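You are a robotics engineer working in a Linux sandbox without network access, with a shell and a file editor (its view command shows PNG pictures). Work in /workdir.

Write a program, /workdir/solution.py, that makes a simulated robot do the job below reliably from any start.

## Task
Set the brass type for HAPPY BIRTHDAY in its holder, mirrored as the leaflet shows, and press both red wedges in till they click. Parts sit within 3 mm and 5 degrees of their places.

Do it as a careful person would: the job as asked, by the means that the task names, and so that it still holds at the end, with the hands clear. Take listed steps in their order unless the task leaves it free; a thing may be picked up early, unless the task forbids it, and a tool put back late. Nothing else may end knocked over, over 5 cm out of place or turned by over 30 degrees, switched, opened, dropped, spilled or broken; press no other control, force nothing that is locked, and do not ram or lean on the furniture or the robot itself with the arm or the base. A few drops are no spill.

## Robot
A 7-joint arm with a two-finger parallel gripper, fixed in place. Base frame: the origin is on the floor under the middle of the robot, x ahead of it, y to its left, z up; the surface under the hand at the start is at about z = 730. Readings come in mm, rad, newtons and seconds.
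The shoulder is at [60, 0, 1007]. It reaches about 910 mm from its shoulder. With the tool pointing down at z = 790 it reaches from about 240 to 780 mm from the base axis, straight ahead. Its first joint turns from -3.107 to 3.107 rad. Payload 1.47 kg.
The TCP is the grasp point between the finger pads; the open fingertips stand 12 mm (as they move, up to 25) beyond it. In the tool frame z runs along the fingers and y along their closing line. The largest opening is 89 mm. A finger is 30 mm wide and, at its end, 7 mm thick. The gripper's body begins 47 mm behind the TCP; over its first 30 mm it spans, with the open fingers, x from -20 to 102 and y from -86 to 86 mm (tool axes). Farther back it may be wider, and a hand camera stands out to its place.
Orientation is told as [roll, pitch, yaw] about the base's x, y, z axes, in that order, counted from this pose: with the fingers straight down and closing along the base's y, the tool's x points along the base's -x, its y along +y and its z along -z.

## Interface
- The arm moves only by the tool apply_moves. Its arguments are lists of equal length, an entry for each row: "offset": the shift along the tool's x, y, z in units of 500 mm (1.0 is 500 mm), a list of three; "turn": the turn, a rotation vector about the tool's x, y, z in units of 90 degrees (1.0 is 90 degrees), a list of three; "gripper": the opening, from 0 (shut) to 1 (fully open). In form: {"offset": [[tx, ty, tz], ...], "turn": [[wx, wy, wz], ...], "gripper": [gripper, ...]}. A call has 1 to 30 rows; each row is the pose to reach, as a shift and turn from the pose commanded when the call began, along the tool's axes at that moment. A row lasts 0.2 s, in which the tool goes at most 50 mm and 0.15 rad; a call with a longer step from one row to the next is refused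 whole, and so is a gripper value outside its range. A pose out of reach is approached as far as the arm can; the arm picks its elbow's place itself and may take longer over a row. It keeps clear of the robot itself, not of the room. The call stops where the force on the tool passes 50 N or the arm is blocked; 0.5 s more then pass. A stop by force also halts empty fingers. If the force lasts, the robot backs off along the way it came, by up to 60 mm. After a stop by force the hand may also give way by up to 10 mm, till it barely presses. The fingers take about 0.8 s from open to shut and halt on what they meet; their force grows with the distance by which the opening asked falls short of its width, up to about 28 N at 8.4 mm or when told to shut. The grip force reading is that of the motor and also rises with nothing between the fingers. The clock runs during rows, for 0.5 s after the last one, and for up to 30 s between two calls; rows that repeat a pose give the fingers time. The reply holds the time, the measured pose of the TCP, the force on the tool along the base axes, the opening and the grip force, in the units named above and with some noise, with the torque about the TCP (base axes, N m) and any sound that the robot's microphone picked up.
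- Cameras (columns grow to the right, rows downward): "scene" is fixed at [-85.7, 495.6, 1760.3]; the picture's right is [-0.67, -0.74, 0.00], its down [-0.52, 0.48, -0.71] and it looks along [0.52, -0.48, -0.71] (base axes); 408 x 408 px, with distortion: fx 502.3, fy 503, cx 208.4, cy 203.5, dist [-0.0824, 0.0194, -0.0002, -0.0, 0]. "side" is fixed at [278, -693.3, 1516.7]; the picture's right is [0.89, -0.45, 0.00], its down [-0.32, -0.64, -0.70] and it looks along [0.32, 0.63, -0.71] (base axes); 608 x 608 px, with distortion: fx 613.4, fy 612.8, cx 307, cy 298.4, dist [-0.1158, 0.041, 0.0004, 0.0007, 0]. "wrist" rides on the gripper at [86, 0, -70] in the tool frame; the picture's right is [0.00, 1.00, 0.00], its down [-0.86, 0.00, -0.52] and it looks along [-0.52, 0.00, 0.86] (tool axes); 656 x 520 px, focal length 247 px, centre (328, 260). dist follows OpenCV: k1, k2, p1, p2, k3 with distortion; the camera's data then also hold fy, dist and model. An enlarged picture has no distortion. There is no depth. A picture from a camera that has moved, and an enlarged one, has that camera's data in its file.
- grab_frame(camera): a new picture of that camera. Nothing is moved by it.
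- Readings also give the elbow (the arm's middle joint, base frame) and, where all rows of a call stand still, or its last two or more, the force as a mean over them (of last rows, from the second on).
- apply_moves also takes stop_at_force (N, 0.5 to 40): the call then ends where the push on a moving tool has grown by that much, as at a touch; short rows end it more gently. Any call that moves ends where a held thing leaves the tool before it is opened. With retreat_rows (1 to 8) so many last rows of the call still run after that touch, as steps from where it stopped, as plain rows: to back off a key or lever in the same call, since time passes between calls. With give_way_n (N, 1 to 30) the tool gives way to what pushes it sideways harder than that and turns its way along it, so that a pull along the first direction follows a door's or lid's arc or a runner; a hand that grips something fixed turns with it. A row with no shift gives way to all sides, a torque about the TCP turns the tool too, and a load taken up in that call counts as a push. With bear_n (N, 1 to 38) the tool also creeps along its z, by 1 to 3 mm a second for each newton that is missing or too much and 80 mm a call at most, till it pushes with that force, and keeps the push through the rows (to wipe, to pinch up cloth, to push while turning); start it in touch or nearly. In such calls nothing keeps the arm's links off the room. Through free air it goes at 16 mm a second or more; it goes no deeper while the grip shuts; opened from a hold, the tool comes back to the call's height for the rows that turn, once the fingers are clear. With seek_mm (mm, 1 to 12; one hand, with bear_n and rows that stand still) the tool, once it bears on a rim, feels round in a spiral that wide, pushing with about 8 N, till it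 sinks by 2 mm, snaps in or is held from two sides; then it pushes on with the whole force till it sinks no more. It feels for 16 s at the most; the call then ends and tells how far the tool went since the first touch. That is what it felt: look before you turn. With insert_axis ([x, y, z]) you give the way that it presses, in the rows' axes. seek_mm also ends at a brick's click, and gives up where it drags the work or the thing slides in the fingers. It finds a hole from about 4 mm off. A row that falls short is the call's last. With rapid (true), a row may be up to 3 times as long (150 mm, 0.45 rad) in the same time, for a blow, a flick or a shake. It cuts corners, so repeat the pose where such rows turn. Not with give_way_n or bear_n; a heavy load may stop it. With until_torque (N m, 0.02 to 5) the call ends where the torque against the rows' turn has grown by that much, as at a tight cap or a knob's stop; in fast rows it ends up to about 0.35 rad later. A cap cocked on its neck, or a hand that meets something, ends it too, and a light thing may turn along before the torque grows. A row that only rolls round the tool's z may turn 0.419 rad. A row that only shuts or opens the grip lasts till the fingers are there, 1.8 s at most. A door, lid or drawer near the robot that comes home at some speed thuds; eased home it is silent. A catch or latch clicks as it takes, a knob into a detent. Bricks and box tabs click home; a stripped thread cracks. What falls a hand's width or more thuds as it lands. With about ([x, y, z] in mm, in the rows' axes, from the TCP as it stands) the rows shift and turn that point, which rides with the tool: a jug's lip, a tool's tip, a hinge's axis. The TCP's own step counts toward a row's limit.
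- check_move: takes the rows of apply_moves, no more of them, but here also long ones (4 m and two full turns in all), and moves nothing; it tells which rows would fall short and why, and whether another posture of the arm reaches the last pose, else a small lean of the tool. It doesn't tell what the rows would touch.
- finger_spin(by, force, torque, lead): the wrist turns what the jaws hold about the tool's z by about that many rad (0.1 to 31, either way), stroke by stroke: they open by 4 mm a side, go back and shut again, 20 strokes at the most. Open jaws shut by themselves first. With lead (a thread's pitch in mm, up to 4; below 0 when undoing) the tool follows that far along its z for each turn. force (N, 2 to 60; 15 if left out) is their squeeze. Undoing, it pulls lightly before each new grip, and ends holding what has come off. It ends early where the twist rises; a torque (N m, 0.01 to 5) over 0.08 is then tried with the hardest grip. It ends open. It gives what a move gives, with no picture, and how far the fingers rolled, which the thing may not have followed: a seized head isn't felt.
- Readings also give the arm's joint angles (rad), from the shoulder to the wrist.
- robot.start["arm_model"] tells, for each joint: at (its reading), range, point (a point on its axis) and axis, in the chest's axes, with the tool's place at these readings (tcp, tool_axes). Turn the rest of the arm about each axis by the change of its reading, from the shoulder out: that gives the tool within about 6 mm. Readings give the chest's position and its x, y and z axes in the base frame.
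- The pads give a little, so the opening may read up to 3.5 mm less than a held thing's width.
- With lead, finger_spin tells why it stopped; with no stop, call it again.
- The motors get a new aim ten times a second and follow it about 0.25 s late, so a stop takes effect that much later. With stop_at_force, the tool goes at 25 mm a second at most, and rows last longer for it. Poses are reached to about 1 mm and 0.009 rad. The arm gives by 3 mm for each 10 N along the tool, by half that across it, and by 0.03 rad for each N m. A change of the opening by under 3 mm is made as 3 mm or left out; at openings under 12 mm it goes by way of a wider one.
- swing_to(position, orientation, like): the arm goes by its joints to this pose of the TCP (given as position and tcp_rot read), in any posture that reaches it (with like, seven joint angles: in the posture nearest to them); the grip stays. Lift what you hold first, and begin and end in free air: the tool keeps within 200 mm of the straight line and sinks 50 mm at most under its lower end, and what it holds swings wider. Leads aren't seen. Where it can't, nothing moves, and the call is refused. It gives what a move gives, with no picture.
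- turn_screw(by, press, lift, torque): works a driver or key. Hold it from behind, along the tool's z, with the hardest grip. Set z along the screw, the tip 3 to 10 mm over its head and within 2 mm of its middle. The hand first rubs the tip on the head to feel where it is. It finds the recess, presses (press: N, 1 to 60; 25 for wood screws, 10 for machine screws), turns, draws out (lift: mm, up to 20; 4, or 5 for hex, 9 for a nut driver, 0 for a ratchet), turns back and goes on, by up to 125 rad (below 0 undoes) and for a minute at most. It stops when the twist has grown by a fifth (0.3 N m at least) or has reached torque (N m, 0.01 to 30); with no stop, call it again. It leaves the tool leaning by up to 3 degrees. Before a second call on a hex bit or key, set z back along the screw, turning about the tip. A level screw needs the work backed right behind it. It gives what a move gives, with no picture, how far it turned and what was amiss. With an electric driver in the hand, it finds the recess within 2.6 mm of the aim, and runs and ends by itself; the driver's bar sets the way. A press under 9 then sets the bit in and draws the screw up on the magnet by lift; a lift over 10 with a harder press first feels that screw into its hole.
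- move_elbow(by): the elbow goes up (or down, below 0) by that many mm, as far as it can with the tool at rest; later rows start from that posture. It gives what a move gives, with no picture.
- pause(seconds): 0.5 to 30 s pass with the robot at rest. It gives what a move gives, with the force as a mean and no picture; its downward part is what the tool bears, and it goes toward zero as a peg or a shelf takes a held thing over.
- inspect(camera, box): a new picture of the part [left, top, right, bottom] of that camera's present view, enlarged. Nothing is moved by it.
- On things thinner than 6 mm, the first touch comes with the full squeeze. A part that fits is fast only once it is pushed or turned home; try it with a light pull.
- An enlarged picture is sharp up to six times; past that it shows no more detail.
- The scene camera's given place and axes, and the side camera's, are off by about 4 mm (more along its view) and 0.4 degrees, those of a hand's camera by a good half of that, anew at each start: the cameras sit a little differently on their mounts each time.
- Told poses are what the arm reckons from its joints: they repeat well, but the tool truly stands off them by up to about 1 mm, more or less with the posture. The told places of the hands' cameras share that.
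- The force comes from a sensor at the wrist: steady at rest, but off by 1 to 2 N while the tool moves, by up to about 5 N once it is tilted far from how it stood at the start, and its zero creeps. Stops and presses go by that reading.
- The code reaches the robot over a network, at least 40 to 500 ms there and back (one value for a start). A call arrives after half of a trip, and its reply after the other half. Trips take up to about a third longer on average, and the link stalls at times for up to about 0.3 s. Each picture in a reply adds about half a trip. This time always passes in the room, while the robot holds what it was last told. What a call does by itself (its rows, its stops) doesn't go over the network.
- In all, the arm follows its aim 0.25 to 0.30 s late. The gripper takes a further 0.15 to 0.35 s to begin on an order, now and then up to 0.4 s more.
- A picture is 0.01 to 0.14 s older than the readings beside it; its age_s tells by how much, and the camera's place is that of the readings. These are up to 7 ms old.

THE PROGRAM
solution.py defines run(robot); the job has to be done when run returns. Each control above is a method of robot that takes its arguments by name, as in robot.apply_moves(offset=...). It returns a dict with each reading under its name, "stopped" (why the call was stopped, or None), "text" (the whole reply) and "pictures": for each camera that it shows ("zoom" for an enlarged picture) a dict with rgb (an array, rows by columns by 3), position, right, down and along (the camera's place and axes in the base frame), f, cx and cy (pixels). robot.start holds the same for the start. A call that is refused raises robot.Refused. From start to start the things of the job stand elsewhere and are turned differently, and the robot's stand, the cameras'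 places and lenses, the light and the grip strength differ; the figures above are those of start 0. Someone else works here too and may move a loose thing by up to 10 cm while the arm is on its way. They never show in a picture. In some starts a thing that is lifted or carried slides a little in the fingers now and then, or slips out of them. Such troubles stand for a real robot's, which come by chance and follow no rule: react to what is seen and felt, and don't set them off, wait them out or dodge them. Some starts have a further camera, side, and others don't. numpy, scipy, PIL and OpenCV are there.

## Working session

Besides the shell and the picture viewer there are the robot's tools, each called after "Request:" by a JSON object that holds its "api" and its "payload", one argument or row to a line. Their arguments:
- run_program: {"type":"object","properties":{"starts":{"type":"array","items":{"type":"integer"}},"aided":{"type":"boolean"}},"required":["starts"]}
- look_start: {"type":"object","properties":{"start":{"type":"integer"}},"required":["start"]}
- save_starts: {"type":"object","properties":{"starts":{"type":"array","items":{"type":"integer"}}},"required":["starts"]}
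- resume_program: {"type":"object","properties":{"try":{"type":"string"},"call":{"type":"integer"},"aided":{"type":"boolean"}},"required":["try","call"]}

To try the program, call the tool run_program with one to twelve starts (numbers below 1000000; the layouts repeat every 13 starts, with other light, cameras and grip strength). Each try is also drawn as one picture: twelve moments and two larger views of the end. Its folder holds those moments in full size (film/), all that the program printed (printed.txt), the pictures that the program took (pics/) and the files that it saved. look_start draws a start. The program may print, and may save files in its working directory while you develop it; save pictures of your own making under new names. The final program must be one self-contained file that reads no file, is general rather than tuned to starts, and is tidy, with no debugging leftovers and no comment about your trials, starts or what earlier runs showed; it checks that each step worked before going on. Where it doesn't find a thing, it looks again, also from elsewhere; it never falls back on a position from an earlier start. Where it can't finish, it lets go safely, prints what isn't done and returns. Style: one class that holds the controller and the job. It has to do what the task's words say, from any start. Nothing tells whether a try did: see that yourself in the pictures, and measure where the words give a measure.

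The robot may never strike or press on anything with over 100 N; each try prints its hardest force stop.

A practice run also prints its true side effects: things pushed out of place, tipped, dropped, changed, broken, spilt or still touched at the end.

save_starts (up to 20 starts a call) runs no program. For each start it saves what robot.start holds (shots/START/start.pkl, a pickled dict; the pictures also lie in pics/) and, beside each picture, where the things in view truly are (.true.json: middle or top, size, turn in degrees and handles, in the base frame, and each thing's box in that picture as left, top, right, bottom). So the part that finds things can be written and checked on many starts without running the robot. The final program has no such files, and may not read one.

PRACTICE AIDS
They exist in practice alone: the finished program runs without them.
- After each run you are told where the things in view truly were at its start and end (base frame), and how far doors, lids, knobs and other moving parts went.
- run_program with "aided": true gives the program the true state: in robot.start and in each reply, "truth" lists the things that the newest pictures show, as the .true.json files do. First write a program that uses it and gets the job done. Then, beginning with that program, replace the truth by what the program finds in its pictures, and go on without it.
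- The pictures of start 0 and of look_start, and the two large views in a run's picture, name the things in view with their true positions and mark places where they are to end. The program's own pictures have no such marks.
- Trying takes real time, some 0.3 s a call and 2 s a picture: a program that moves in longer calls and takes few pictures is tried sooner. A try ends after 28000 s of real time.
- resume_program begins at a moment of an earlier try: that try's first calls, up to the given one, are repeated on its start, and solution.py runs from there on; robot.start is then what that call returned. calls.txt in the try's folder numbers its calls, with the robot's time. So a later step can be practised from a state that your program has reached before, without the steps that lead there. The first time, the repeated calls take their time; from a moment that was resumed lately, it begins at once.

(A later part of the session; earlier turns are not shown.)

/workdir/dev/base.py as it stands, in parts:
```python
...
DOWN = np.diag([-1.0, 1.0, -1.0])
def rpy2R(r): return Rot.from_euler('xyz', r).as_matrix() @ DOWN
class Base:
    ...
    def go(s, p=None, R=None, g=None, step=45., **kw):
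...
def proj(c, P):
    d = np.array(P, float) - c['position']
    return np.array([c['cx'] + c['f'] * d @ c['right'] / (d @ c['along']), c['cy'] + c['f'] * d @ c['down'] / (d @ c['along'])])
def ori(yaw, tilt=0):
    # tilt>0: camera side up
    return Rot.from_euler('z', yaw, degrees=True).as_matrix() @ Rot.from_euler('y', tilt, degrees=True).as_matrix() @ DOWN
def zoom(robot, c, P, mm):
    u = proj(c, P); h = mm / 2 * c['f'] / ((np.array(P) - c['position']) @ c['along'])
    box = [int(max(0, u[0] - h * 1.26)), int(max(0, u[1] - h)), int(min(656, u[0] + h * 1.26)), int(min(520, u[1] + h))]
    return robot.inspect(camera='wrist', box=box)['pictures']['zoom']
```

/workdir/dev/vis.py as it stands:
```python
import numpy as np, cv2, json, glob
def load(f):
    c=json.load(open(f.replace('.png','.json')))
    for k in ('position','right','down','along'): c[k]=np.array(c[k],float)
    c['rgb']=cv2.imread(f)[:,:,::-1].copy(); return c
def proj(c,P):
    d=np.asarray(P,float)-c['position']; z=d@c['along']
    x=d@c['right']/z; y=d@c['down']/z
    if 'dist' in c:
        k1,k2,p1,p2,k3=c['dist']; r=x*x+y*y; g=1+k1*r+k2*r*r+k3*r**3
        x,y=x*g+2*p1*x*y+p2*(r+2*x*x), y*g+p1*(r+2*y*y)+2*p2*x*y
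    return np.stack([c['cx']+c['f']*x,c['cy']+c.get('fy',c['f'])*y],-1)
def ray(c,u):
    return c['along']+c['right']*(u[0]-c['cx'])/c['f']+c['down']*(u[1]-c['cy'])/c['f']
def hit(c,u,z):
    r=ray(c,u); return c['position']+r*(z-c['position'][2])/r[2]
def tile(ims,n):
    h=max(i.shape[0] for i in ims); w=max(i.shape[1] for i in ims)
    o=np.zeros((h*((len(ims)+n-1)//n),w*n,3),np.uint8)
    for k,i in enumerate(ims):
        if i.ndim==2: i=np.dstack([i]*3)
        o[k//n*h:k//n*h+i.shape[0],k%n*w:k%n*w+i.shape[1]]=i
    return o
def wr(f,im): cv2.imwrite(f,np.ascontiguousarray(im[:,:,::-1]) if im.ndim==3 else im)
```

View /tmp/a.png

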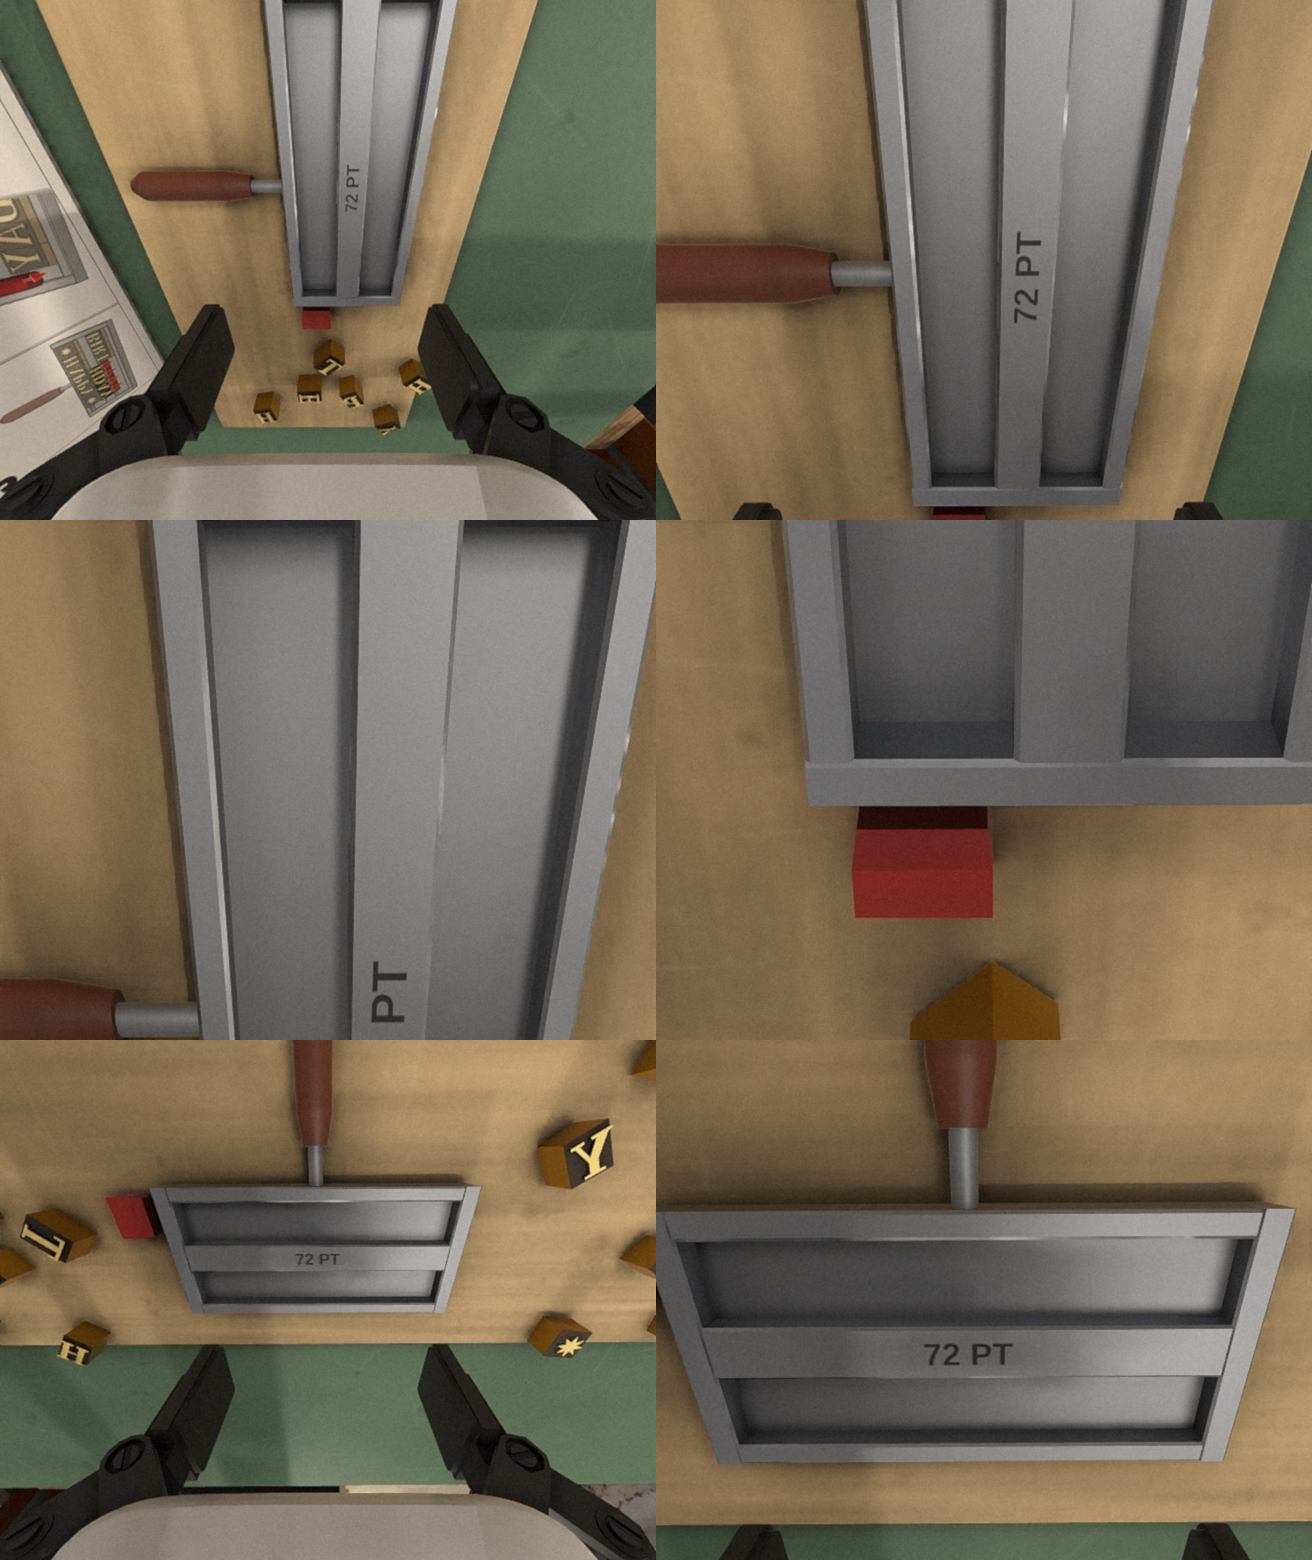

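View /tmp/c.png

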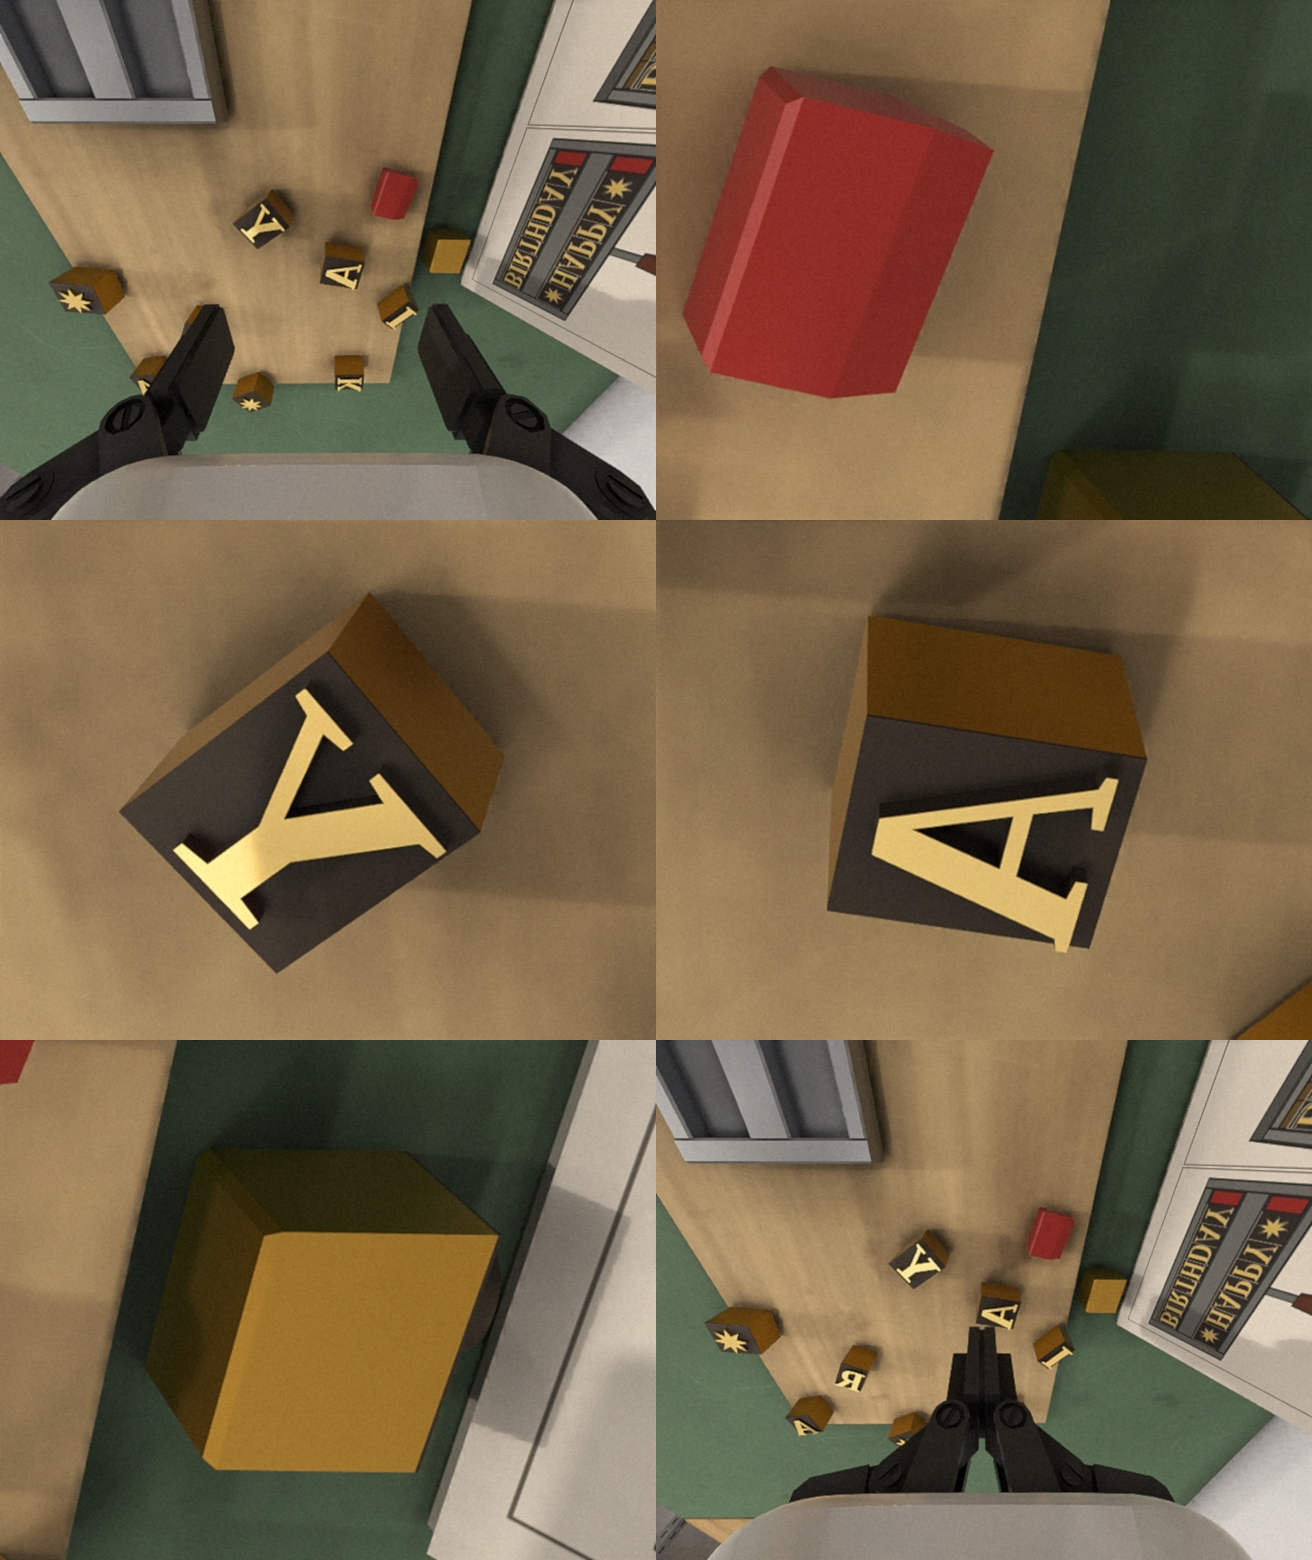

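```bash
cd /workdir/dev; python3 -c "
from vis import *
from base import rpy2R, Rot
import pickle,os
ims=[]
for s in sorted(map(int,os.listdir('../shots'))):
    d=pickle.load(open(f'../shots/{s}/start.pkl','rb')); c=d['pictures']['wrist']
    R=rpy2R(d['tcp_rot']); t=R.T@(c['position']-d['position'])
    g=c['rgb'].max(2)
    m=(g[280:340]<75)
    ys,xs=np.nonzero(m[:,190:260]); ys2,xs2=np.nonzero(m[:,400:470])
    print(s,t.round(1),(R.T@c['along']).round(4),(R.T@c['right']).round(4),c['f'],c['cx'],c['cy'],c['rgb'].shape,list(d['pictures']),d['pictures']['scene']['rgb'].shape, d['width'])
    ims.append(cv2.resize(c['rgb'][290:330,190:470],None,fx=2,fy=2,interpolation=cv2.INTER_NEAREST))
wr('/tmp/a.png',tile(ims,2))
ims=[]
for s in range(13):
    d=pickle.load(open(f'../shots/{s}/start.pkl','rb')); ims.append(cv2.resize(d['pictures']['side']['rgb'],(440,440),interpolation=cv2.INTER_AREA))
wr('/tmp/b.png',tile(ims[:12],4))
"
```

```text
0 [ 85.2  -1.  -70.5] [-0.517   0.0011  0.856 ] [-0.0014  1.     -0.0021] 246.8 328.0 260.0 (520, 656, 3) ['scene', 'wrist', 'side'] (408, 408, 3) 88.9
1 [ 85.6   1.4 -70.1] [-0.517  -0.0019  0.856 ] [-0.0019  1.      0.0011] 246.8 328.0 260.0 (520, 656, 3) ['scene', 'wrist', 'side'] (408, 408, 3) 88.8
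2 [ 85.5   0.8 -70.1] [-0.518   0.0011  0.8554] [ 3.0e-04  1.0e+00 -1.1e-03] 246.8 328.0 260.0 (520, 656, 3) ['scene', 'wrist', 'side'] (408, 408, 3) 88.7
3 [ 86.6   0.5 -70.2] [-0.5174 -0.0009  0.8557] [0.     1.     0.0011] 246.8 328.0 260.0 (520, 656, 3) ['scene', 'wrist', 'side'] (408, 408, 3) 88.8
4 [ 86.5   0.8 -70.3] [-5.166e-01  7.000e-04  8.562e-01] [1.5e-03 1.0e+00 1.0e-04] 246.8 328.0 260.0 (520, 656, 3) ['scene', 'wrist', 'side'] (408, 408, 3) 88.9
5 [ 85.6   1.2 -70.4] [-5.185e-01 -7.000e-04  8.551e-01] [-1.7e-03  1.0e+00 -2.0e-04] 246.8 328.0 260.0 (520, 656, 3) ['scene', 'wrist', 'side'] (408, 408, 3) 88.8
6 [ 86.7   0.2 -70.4] [-5.169e-01 -5.000e-04  8.561e-01] [-6.e-04  1.e+00  2.e-04] 246.8 328.0 260.0 (520, 656, 3) ['scene', 'wrist', 'side'] (408, 408, 3) 88.7
7 [ 85.    0.1 -70.2] [-5.180e-01 -4.000e-04  8.553e-01] [8.e-04 1.e+00 1.e-03] 246.8 328.0 260.0 (520, 656, 3) ['scene', 'wrist', 'side'] (408, 408, 3) 88.8
8 [ 84.6   0.7 -69.9] [-0.5171 -0.0014  0.856 ] [0.0016 1.     0.0024] 246.8 328.0 260.0 (520, 656, 3) ['scene', 'wrist', 'side'] (408, 408, 3) 88.8
9 [ 86.   -1.1 -70.3] [-5.183e-01 -4.000e-04  8.552e-01] [0.001  1.     0.0012] 246.8 328.0 260.0 (520, 656, 3) ['scene', 'wrist', 'side'] (408, 408, 3) 88.9
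10 [ 86.6   0.4 -70.2] [-0.517   0.001   0.8561] [ 1.1e-03  1.0e+00 -4.0e-04] 246.8 328.0 260.0 (520, 656, 3) ['scene', 'wrist', 'side'] (408, 408, 3) 88.9
11 [ 84.7   0.3 -70.3] [-0.5169  0.0015  0.856 ] [ 1.4e-03  1.0e+00 -8.0e-04] 246.8 328.0 260.0 (520, 656, 3) ['scene', 'wrist', 'side'] (408, 408, 3) 88.9
12 [ 85.8   1.  -69.9] [-0.5179  0.0012  0.8555] [ 6.e-04  1.e+00 -1.e-03] 246.8 328.0 260.0 (520, 656, 3) ['scene', 'wrist', 'side'] (408, 408, 3) 88.9
13 [ 86.2   1.2 -70. ] [-0.518  -0.0012  0.8554] [-2.e-03  1.e+00  1.e-04] 246.8 328.0 260.0 (520, 656, 3) ['scene', 'wrist', 'side'] (408, 408, 3) 88.8
15 [ 84.5  -0.8 -70.3] [-5.173e-01 -4.000e-04  8.558e-01] [-3.e-04  1.e+00  4.e-04] 246.8 328.0 260.0 (520, 656, 3) ['scene', 'wrist', 'side'] (408, 408, 3) 88.8
26 [ 86.3   0.5 -70.2] [-5.174e-01 -5.000e-04  8.558e-01] [5.e-04 1.e+00 1.e-03] 246.8 328.0 260.0 (520, 656, 3) ['scene', 'wrist', 'side'] (408, 408, 3) 88.8
28 [ 84.6   0.2 -70.5] [-5.176e-01 -4.000e-04  8.556e-01] [0.0011 1.     0.0011] 246.8 328.0 260.0 (520, 656, 3) ['scene', 'wrist', 'side'] (408, 408, 3) 88.9
41 [ 85.8   0.8 -70.3] [-5.169e-01 -4.000e-04  8.561e-01] [-5.e-04  1.e+00  2.e-04] 246.8 328.0 260.0 (520, 656, 3) ['scene', 'wrist', 'side'] (408, 408, 3) 89.0
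1002 [ 86.9   0.4 -70.4] [-5.186e-01  2.000e-04  8.550e-01] [-7.e-04  1.e+00 -6.e-04] 246.8 328.0 260.0 (520, 656, 3) ['scene', 'wrist', 'side'] (408, 408, 3) 88.9
50000 [ 84.8   0.4 -70.1] [-0.5179  0.0015  0.8554] [ 1.9e-03  1.0e+00 -6.0e-04] 246.8 328.0 260.0 (520, 656, 3) ['scene', 'wrist', 'side'] (408, 408, 3) 88.7
50001 [ 85.2   0.3 -70. ] [-5.171e-01  6.000e-04  8.559e-01] [-5.e-04  1.e+00 -9.e-04] 246.8 328.0 260.0 (520, 656, 3) ['scene', 'wrist', 'side'] (408, 408, 3) 88.7
123456 [ 85.3  -0.7 -70. ] [-5.178e-01 -2.000e-04  8.554e-01] [-8.e-04  1.e+00 -3.e-04] 246.8 328.0 260.0 (520, 656, 3) ['scene', 'wrist', 'side'] (408, 408, 3) 88.8
777777 [ 85.1  -0.9 -70.3] [-5.171e-01 -1.000e-04  8.559e-01] [0.e+00 1.e+00 1.e-04] 246.8 328.0 260.0 (520, 656, 3) ['scene', 'wrist', 'side'] (408, 408, 3) 88.9
```

View /tmp/a.png

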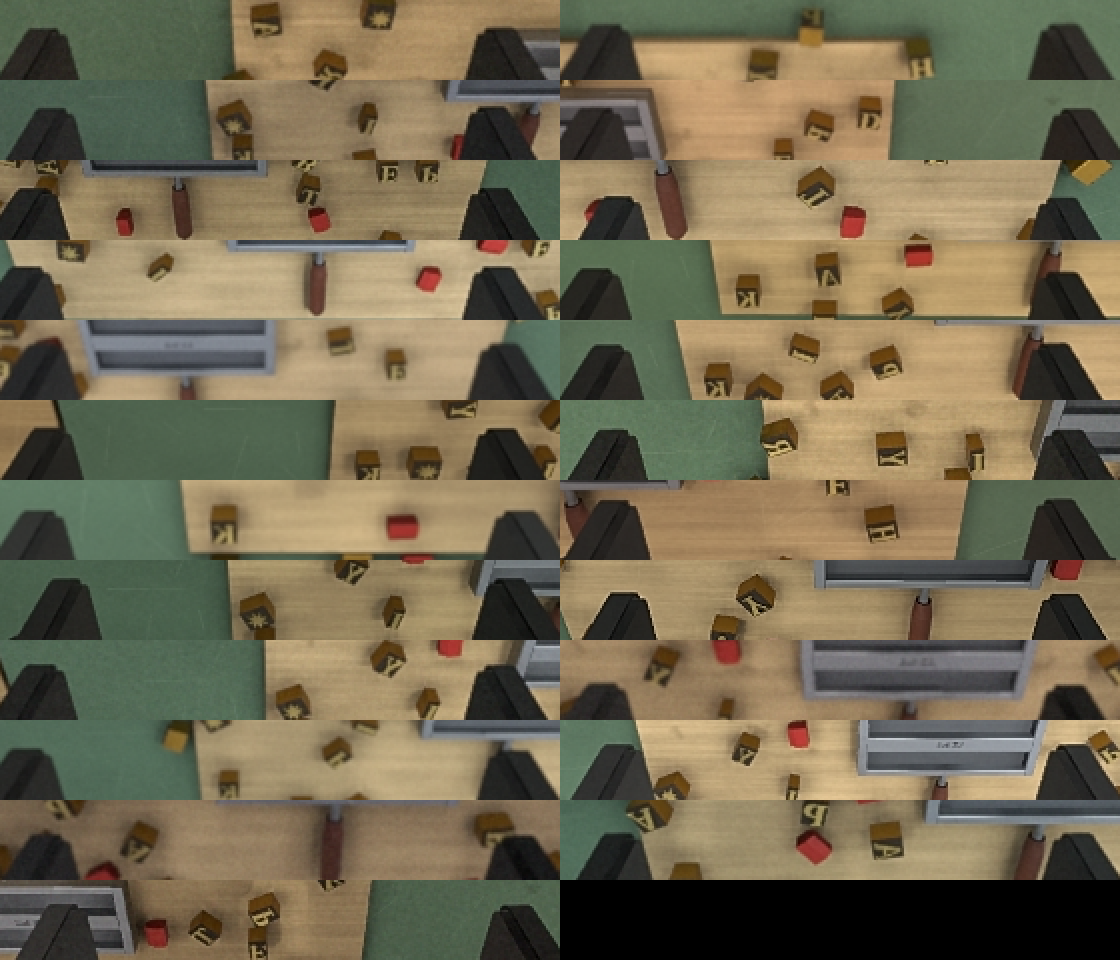

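View /tmp/b.png

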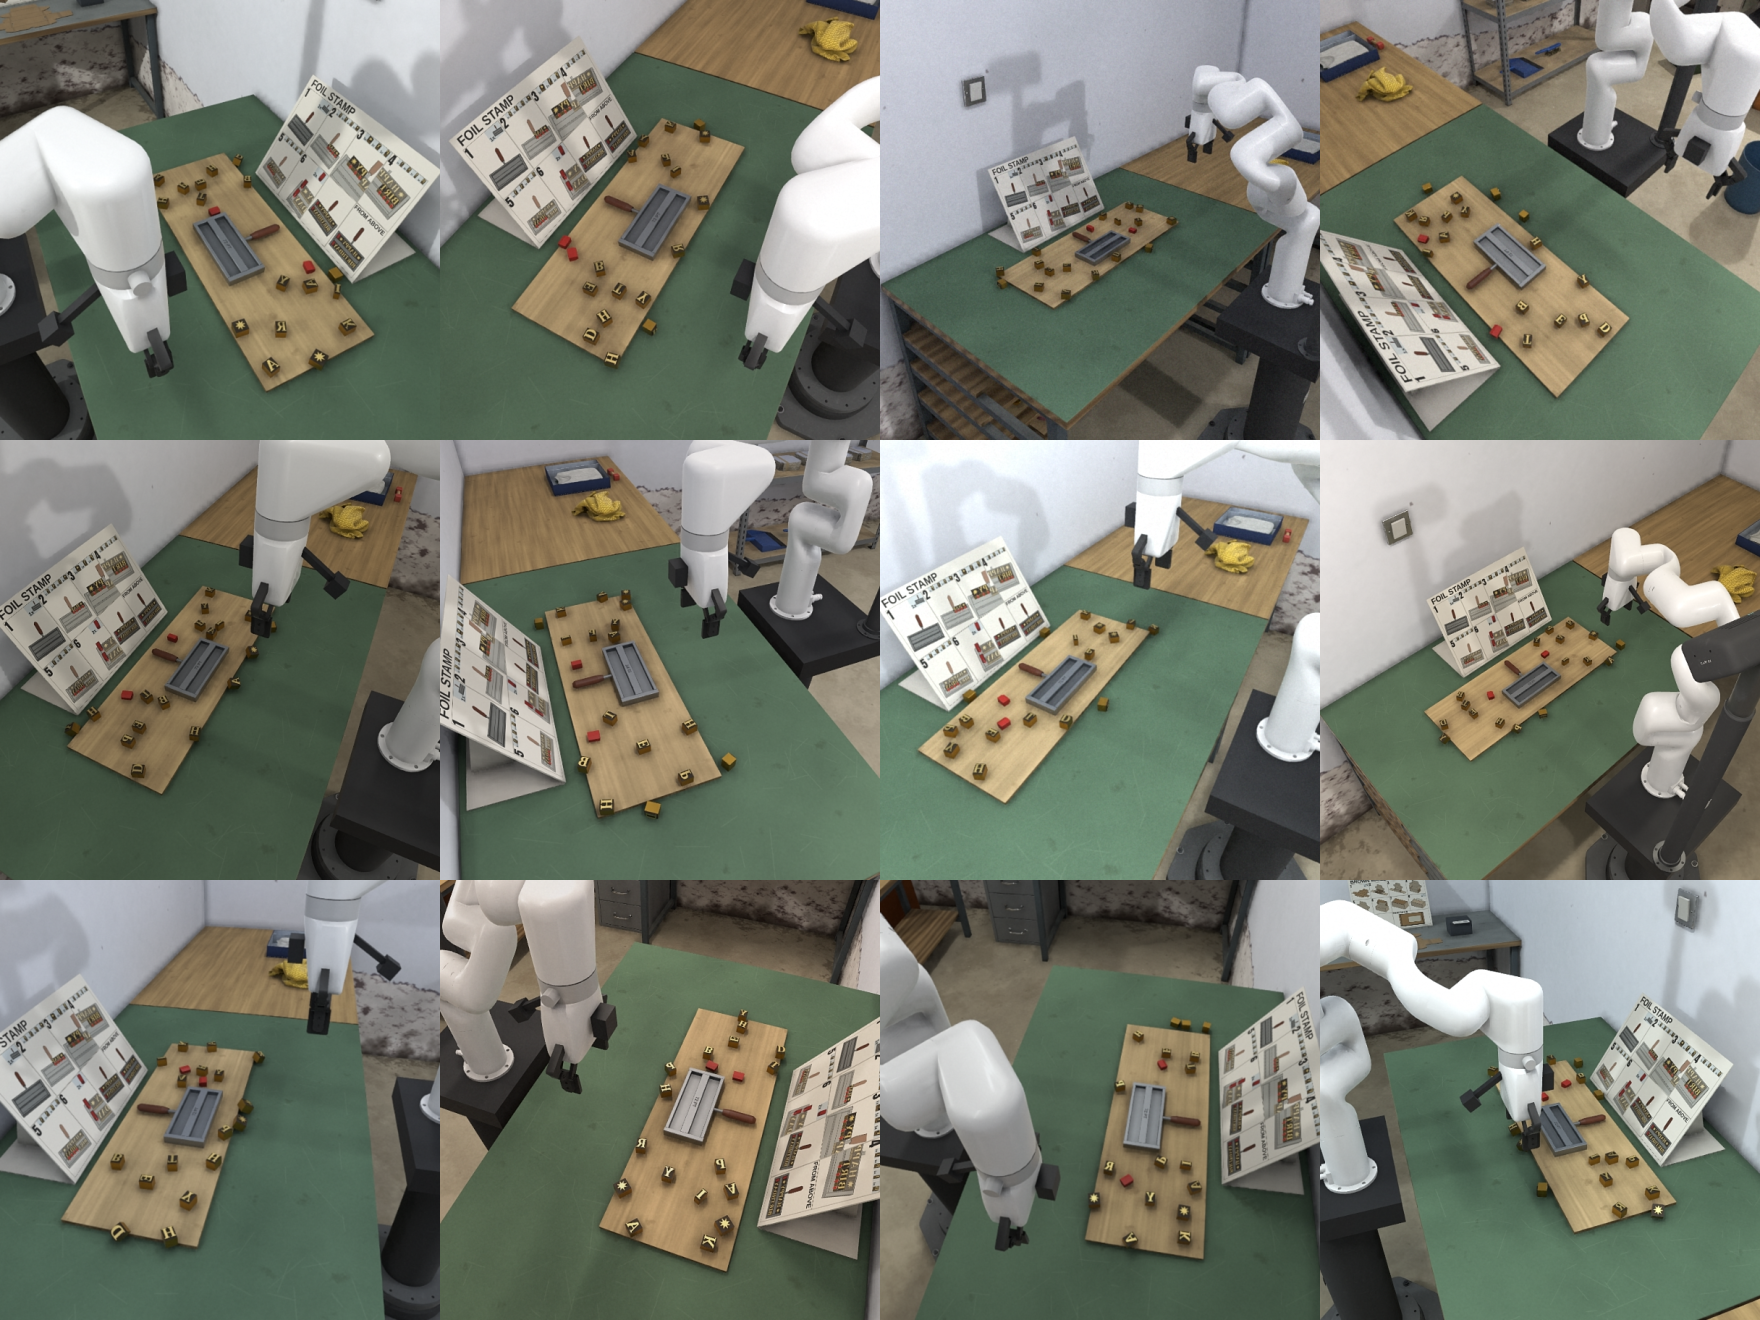

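```bash
cd /workdir; cat > dev/e1.py <<'E'
import time
def run(robot):
    b = Base(robot)
    c = robot.start['pictures']['side']
    b.go([480, -200, 1000], ori(90)); 
    P = np.array([450, -280, 950.]); d = P - c['position'] + [0,0,50]; d /= np.linalg.norm(d)
    z = np.array([0, 0, -1.]); z -= d * (d @ z); z /= np.linalg.norm(z)
    R1 = np.stack([np.cross(d, z), d, z], 1)
    R0 = np.stack([-np.cross(d, z), -d, z], 1)
    R2 = np.stack([d, np.cross(z, d), z], 1)
    print(R1, R2)
    def shot(Q, h):
        u = proj(c, Q); robot.inspect(camera='side', box=[int(u[0] - h), int(u[1] - h), int(u[0] + h), int(u[1] + h)])
    b.go([480, -200, 1000], ori(150)); 
    for R in (R1, R2):
        o = b.go(P, R, 0.35); o = robot.pause(seconds=1); print(o['text'])
        shot(P - z * 90, 130); shot(P - z * 20, 55)
    for g in (0.0, 0.6, 1.0):
        b.go(g=g); o = robot.pause(seconds=1.5); print(o['width']); shot(P - z * 30, 80)
    t=time.time()
    o = robot.check_move(offset=[[0,0,0.1],[1.5,0,0]], turn=[[0,0,0],[0,0,0]], gripper=[1,1]); print(o, time.time()-t)
    o = robot.check_move(offset=[[0,0,0.1]], turn=[[0,0,0]], gripper=[1]); print(o, time.time()-t)
    o = robot.swing_to(position=[500,0,950], orientation=[0,0,3.14], like=[0,0,0,1.7,0,1.6,0]); print(o['text'], time.time()-t)
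    o = robot.swing_to(position=[500,300,950], orientation=[0,0,1.0], like=[0.6,0,0,1.7,0,1.6,2.5]); print(o['text'], time.time()-t)
    o = robot.pause(seconds=10); print(time.time()-t)
    o = robot.grab_frame(camera='wrist'); print(time.time()-t)
    o = robot.inspect(camera='wrist', box=[100,100,200,200]); print(time.time()-t)
E
cat dev/base.py dev/e1.py > solution.py
```

```text
(no output)
```

Request:
{"api": "run_program", "payload": {
  "starts": [0]
}}

```text
start 0: the program ran to its end; ended at 48 s after 26 calls; force stops 0; side effects: none; picture: runs/008_start0/film.png
truly, at the start (base frame, mm): star type middle [511.0, -305.0, 751.0], turned 174.0 degrees; letter h type middle [672.0, 153.0, 751.0], turned 13.0 degrees; letter a type middle [522.0, -403.0, 751.0], turned 10.0 degrees; letter p type middle [764.0, -278.0, 739.0], turned 179.0 degrees; letter p type middle [574.0, 122.0, 751.0], turned -154.0 degrees; letter y type middle [528.0, 181.0, 751.0], turned -58.0 degrees; star type middle [609.0, -431.0, 751.0], turned 118.0 degrees; letter b type middle [735.0, 70.0, 751.0], turned -28.0 degrees; letter i type middle [733.0, -321.0, 751.0], turned 138.0 degrees; letter r type middle [580.0, -343.0, 751.0], turned -27.0 degrees; letter t type middle [599.0, 63.0, 751.0], turned 137.0 degrees; letter h type middle [507.0, 94.0, 751.0], turned -127.0 degrees; letter d type middle [759.0, 168.0, 746.0], turned 131.0 degrees; letter a type middle [690.0, -284.0, 751.0], turned 80.0 degrees; letter y type middle [643.0, -251.0, 751.0], turned -55.0 degrees; locking wedge middle [610.0, 12.0, 746.0], turned -93.0 degrees
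truly, at the end (base frame, mm): star type middle [511.0, -305.0, 751.0], turned 174.0 degrees; letter h type middle [672.0, 153.0, 751.0], turned 13.0 degrees; letter a type middle [522.0, -403.0, 751.0], turned 10.0 degrees; letter p type middle [764.0, -278.0, 739.0], turned 179.0 degrees; letter p type middle [574.0, 122.0, 751.0], turned -154.0 degrees; letter y type middle [528.0, 181.0, 751.0], turned -58.0 degrees; star type middle [609.0, -431.0, 751.0], turned 118.0 degrees; letter b type middle [735.0, 70.0, 751.0], turned -28.0 degrees; letter i type middle [733.0, -321.0, 751.0], turned 138.0 degrees; letter r type middle [580.0, -343.0, 751.0], turned -27.0 degrees; letter t type middle [599.0, 63.0, 751.0], turned 137.0 degrees; letter h type middle [507.0, 94.0, 751.0], turned -127.0 degrees; letter d type middle [759.0, 168.0, 746.0], turned 131.0 degrees; letter a type middle [690.0, -284.0, 751.0], turned 80.0 degrees; letter y type middle [643.0, -251.0, 751.0], turned -55.0 degrees; locking wedge middle [610.0, 12.0, 746.0], turned -93.0 degrees
[[-9.23242062e-01  2.51590065e-01 -2.90390313e-01]
 [ 3.84218811e-01  6.04547522e-01 -6.97780910e-01]
 [-2.77555756e-17 -7.55794107e-01 -6.54809336e-01]] [[ 2.51590065e-01  9.23242062e-01 -2.90390313e-01]
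 [ 6.04547522e-01 -3.84218811e-01 -6.97780910e-01]
 [-7.55794107e-01  2.77555756e-17 -6.54809336e-01]]
time: 12.0
position: [450.1, -280.1, 950.6]
tcp_rot: [-0.853, -0.004, -0.396]
wrist_force: [-0.5, -0.5, 0.1]
mean force: [-0.5, -0.34, -0.03]
ft_torque: [0.05, -0.06, 0.04]
width: 31.5
grasp_force: 0.1
joint angles: [-2.089, -0.873, 1.585, 2.169, 0.028, 0.878, 3.063]
elbow: [217.1, 170.2, 1195.0]
chest position: [-0.0, 0.1, 1007.1]
chest axes: [[1.0, 0.0, 0.0], [0.0, 1.0, 0.0], [0.0, 0.0, 1.0]]
time: 16.2
position: [448.6, -281.0, 952.0]
tcp_rot: [-0.684, -0.555, -0.969]
wrist_force: [-1.0, -0.1, 0.1]
mean force: [-0.96, -0.06, 0.2]
ft_torque: [0.01, -0.1, 0.11]
width: 31.5
grasp_force: 0.0
joint angles: [-2.314, -2.019, 1.131, 2.07, 1.18, 1.534, 3.06]
elbow: [280.0, 168.8, 900.0]
chest position: [-0.0, 0.1, 1007.1]
chest axes: [[1.0, 0.0, 0.0], [0.0, 1.0, 0.0], [0.0, 0.0, 1.0]]
0.0
53.2
88.9
{'stopped': None, 'text': 'would fall short: row 2 (row 2: joint 2, 7 at its end (1 is at the shoulder); short by 729.0 mm and 0.0 rad; another posture of the arm reaches the last pose)', 'would fall short': 'row 2 (row 2: joint 2, 7 at its end (1 is at the shoulder); short by 729.0 mm and 0.0 rad; another posture of the arm reaches the last pose)', 'pictures': {}} 0.2634141445159912
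{'stopped': None, 'text': 'every row is in reach', 'every row is in reach': '', 'pictures': {}} 0.40251970291137695
time: 33.1
position: [500.0, -0.1, 949.5]
tcp_rot: [0.005, -0.002, 3.14]
wrist_force: [-0.1, 0.2, 0.5]
ft_torque: [-0.03, -0.02, 0.01]
width: 88.9
grasp_force: 0.1
joint angles: [-0.035, -0.077, 0.037, 2.18, -0.002, 1.04, 0.003]
elbow: [90.1, 1.3, 1302.9]
chest position: [-0.0, 0.1, 1007.1]
chest axes: [[1.0, 0.0, 0.0], [0.0, 1.0, 0.0], [0.0, 0.0, 1.0]] 2.303279161453247
time: 36.9
position: [499.8, 300.4, 949.4]
tcp_rot: [0.0, 0.003, 0.998]
wrist_force: [-0.1, 0.1, -0.1]
ft_torque: [-0.01, -0.02, 0.01]
width: 88.9
grasp_force: 0.1
joint angles: [0.997, 0.246, -0.438, 1.81, 0.113, 1.114, 2.663]
elbow: [141.9, 87.0, 1280.0]
chest position: [-0.0, 0.1, 1007.1]
chest axes: [[1.0, 0.0, 0.0], [0.0, 1.0, 0.0], [0.0, 0.0, 1.0]] 3.9663689136505127
7.280182838439941
8.189861059188843
8.704832792282104
```

```bash
cd /workdir; cat $(ls -d runs/* | tail -1)/printed.txt | grep -v -E "chest|torque|elbow:"
```

```text
[[-9.23242062e-01  2.51590065e-01 -2.90390313e-01]
 [ 3.84218811e-01  6.04547522e-01 -6.97780910e-01]
 [-2.77555756e-17 -7.55794107e-01 -6.54809336e-01]] [[ 2.51590065e-01  9.23242062e-01 -2.90390313e-01]
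 [ 6.04547522e-01 -3.84218811e-01 -6.97780910e-01]
 [-7.55794107e-01  2.77555756e-17 -6.54809336e-01]]
time: 12.0
position: [450.1, -280.1, 950.6]
tcp_rot: [-0.853, -0.004, -0.396]
wrist_force: [-0.5, -0.5, 0.1]
mean force: [-0.5, -0.34, -0.03]
width: 31.5
grasp_force: 0.1
joint angles: [-2.089, -0.873, 1.585, 2.169, 0.028, 0.878, 3.063]
time: 16.2
position: [448.6, -281.0, 952.0]
tcp_rot: [-0.684, -0.555, -0.969]
wrist_force: [-1.0, -0.1, 0.1]
mean force: [-0.96, -0.06, 0.2]
width: 31.5
grasp_force: 0.0
joint angles: [-2.314, -2.019, 1.131, 2.07, 1.18, 1.534, 3.06]
0.0
53.2
88.9
{'stopped': None, 'text': 'would fall short: row 2 (row 2: joint 2, 7 at its end (1 is at the shoulder); short by 729.0 mm and 0.0 rad; another posture of the arm reaches the last pose)', 'would fall short': 'row 2 (row 2: joint 2, 7 at its end (1 is at the shoulder); short by 729.0 mm and 0.0 rad; another posture of the arm reaches the last pose)', 'pictures': {}} 0.2634141445159912
{'stopped': None, 'text': 'every row is in reach', 'every row is in reach': '', 'pictures': {}} 0.40251970291137695
time: 33.1
position: [500.0, -0.1, 949.5]
tcp_rot: [0.005, -0.002, 3.14]
wrist_force: [-0.1, 0.2, 0.5]
width: 88.9
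grasp_force: 0.1
joint angles: [-0.035, -0.077, 0.037, 2.18, -0.002, 1.04, 0.003]
time: 36.9
position: [499.8, 300.4, 949.4]
tcp_rot: [0.0, 0.003, 0.998]
wrist_force: [-0.1, 0.1, -0.1]
width: 88.9
grasp_force: 0.1
joint angles: [0.997, 0.246, -0.438, 1.81, 0.113, 1.114, 2.663]
7.280182838439941
8.189861059188843
8.704832792282104
```

```bash
cd /workdir/dev; python3 -c "
from vis import *
from base import rpy2R
fs=sorted(glob.glob('../runs/008_start0/pics/*zoom.png'))
R=rpy2R([-0.853, -0.004, -0.396]); p=np.array([450.1, -280.1, 950.6])
out=[]
for f,s,z0 in ((fs[0],3,-260),(fs[1],7,-90)):
    c=load(f); n=900
    X,Z=np.meshgrid((np.arange(n)-n*0.45)/s,np.arange(n)/s+z0)
    u=proj(c,p+X[...,None]*R[:,0]+Z[...,None]*R[:,2]).astype(np.float32)
    im=cv2.remap(c['rgb'],u[...,0],u[...,1],cv2.INTER_LINEAR)
    st=20 if s<5 else 10
    for v in range(-260,260,st):
        a=int(v*s+n*.45); b=int((v-z0)*s)
        cv2.line(im,(a,0),(a,n),(255,255,0),1) if v==0 else cv2.line(im,(a,0),(a,8),(255,0,0),1)
        cv2.putText(im,str(v),(a-10,20),0,0.4,(255,0,0)); cv2.putText(im,str(v),(0,b),0,0.4,(255,0,0))
        for w in range(-260,260,st): cv2.circle(im,(a,int((w-z0)*s)),1,(255,0,0),-1)
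    out.append(im)
wr('/tmp/a.png',tile(out,2))
"
```

```text
(no output)
```

View /tmp/a.png

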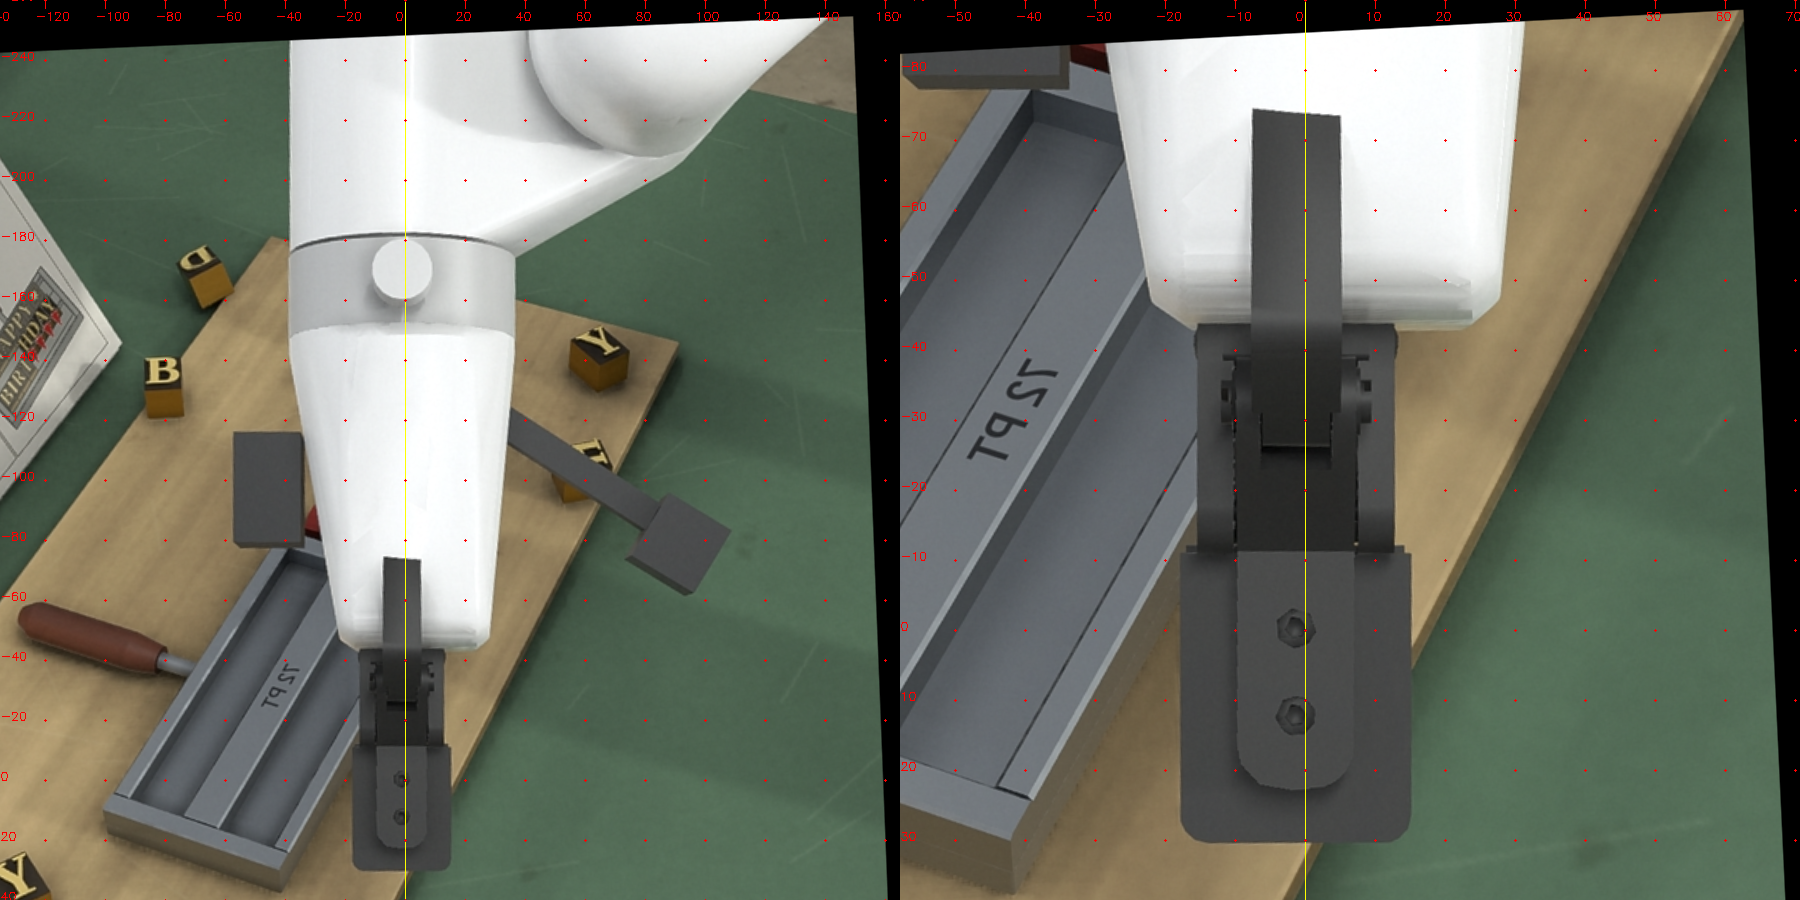

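```bash
cd /workdir; cat >> dev/base.py <<'E'
def rpy(R): return Rot.from_matrix(R @ DOWN).as_euler('xyz').tolist()
def swing(b, p, R, like=None):
    kw = {} if like is None else dict(like=list(like))
    o = b.r.swing_to(position=list(map(float,p)), orientation=rpy(R), **kw); b.p = np.array(p, float); b.R = R; return o
def brief(o): return {k: o.get(k) for k in ('stopped', 'time', 'position', 'tcp_rot', 'wrist_force', 'width', 'grasp_force', 'joint angles')}
E
cat > dev/e1.py <<'E'
import time
def run(robot):
    b = Base(robot)
    c = robot.start['pictures']['side']
    b.go([480, -200, 1000], ori(90)); 
    P = np.array([450, -280, 950.]); d = P - c['position'] + [0,0,50]; d /= np.linalg.norm(d)
    z = np.array([0, 0, -1.]); z -= d * (d @ z); z /= np.linalg.norm(z)
    R2 = np.stack([-d, -np.cross(z, d), z], 1)
    def shot(Q, h):
        u = proj(c, Q); robot.inspect(camera='side', box=[int(u[0] - h), int(u[1] - h), int(u[0] + h), int(u[1] + h)])
    b.go(g=0.35)
    print(brief(swing(b, P, R2)))
    o = robot.pause(seconds=1); print(brief(o))
    shot(P - z * 90, 130); shot(P - z * 20, 55)
    print(brief(swing(b, [500, 100, 950], ori(190), [0.2, 0, 0, 1.7, 0, 1.2, 0])))
    # stretch
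    az = np.radians(32.6)
    for r, t in ((700, 30), (800, 50), (840, 55), (855, 55), (865,55)):
        o = b.go([60 + r * np.cos(az), r * np.sin(az), 830], ori(180 + 32.6, t)); print(r, b.p.round(1), brief(o))
    print(o['text'])
E
cat dev/base.py dev/e1.py > solution.py; python3 -c "
import sys; sys.path.insert(0,'dev')
from base import *
print(ori(180,30))"
```

```text
[[ 8.66025404e-01 -1.22464680e-16  5.00000000e-01]
 [-1.06057524e-16 -1.00000000e+00 -6.12323400e-17]
 [ 5.00000000e-01  0.00000000e+00 -8.66025404e-01]]
```

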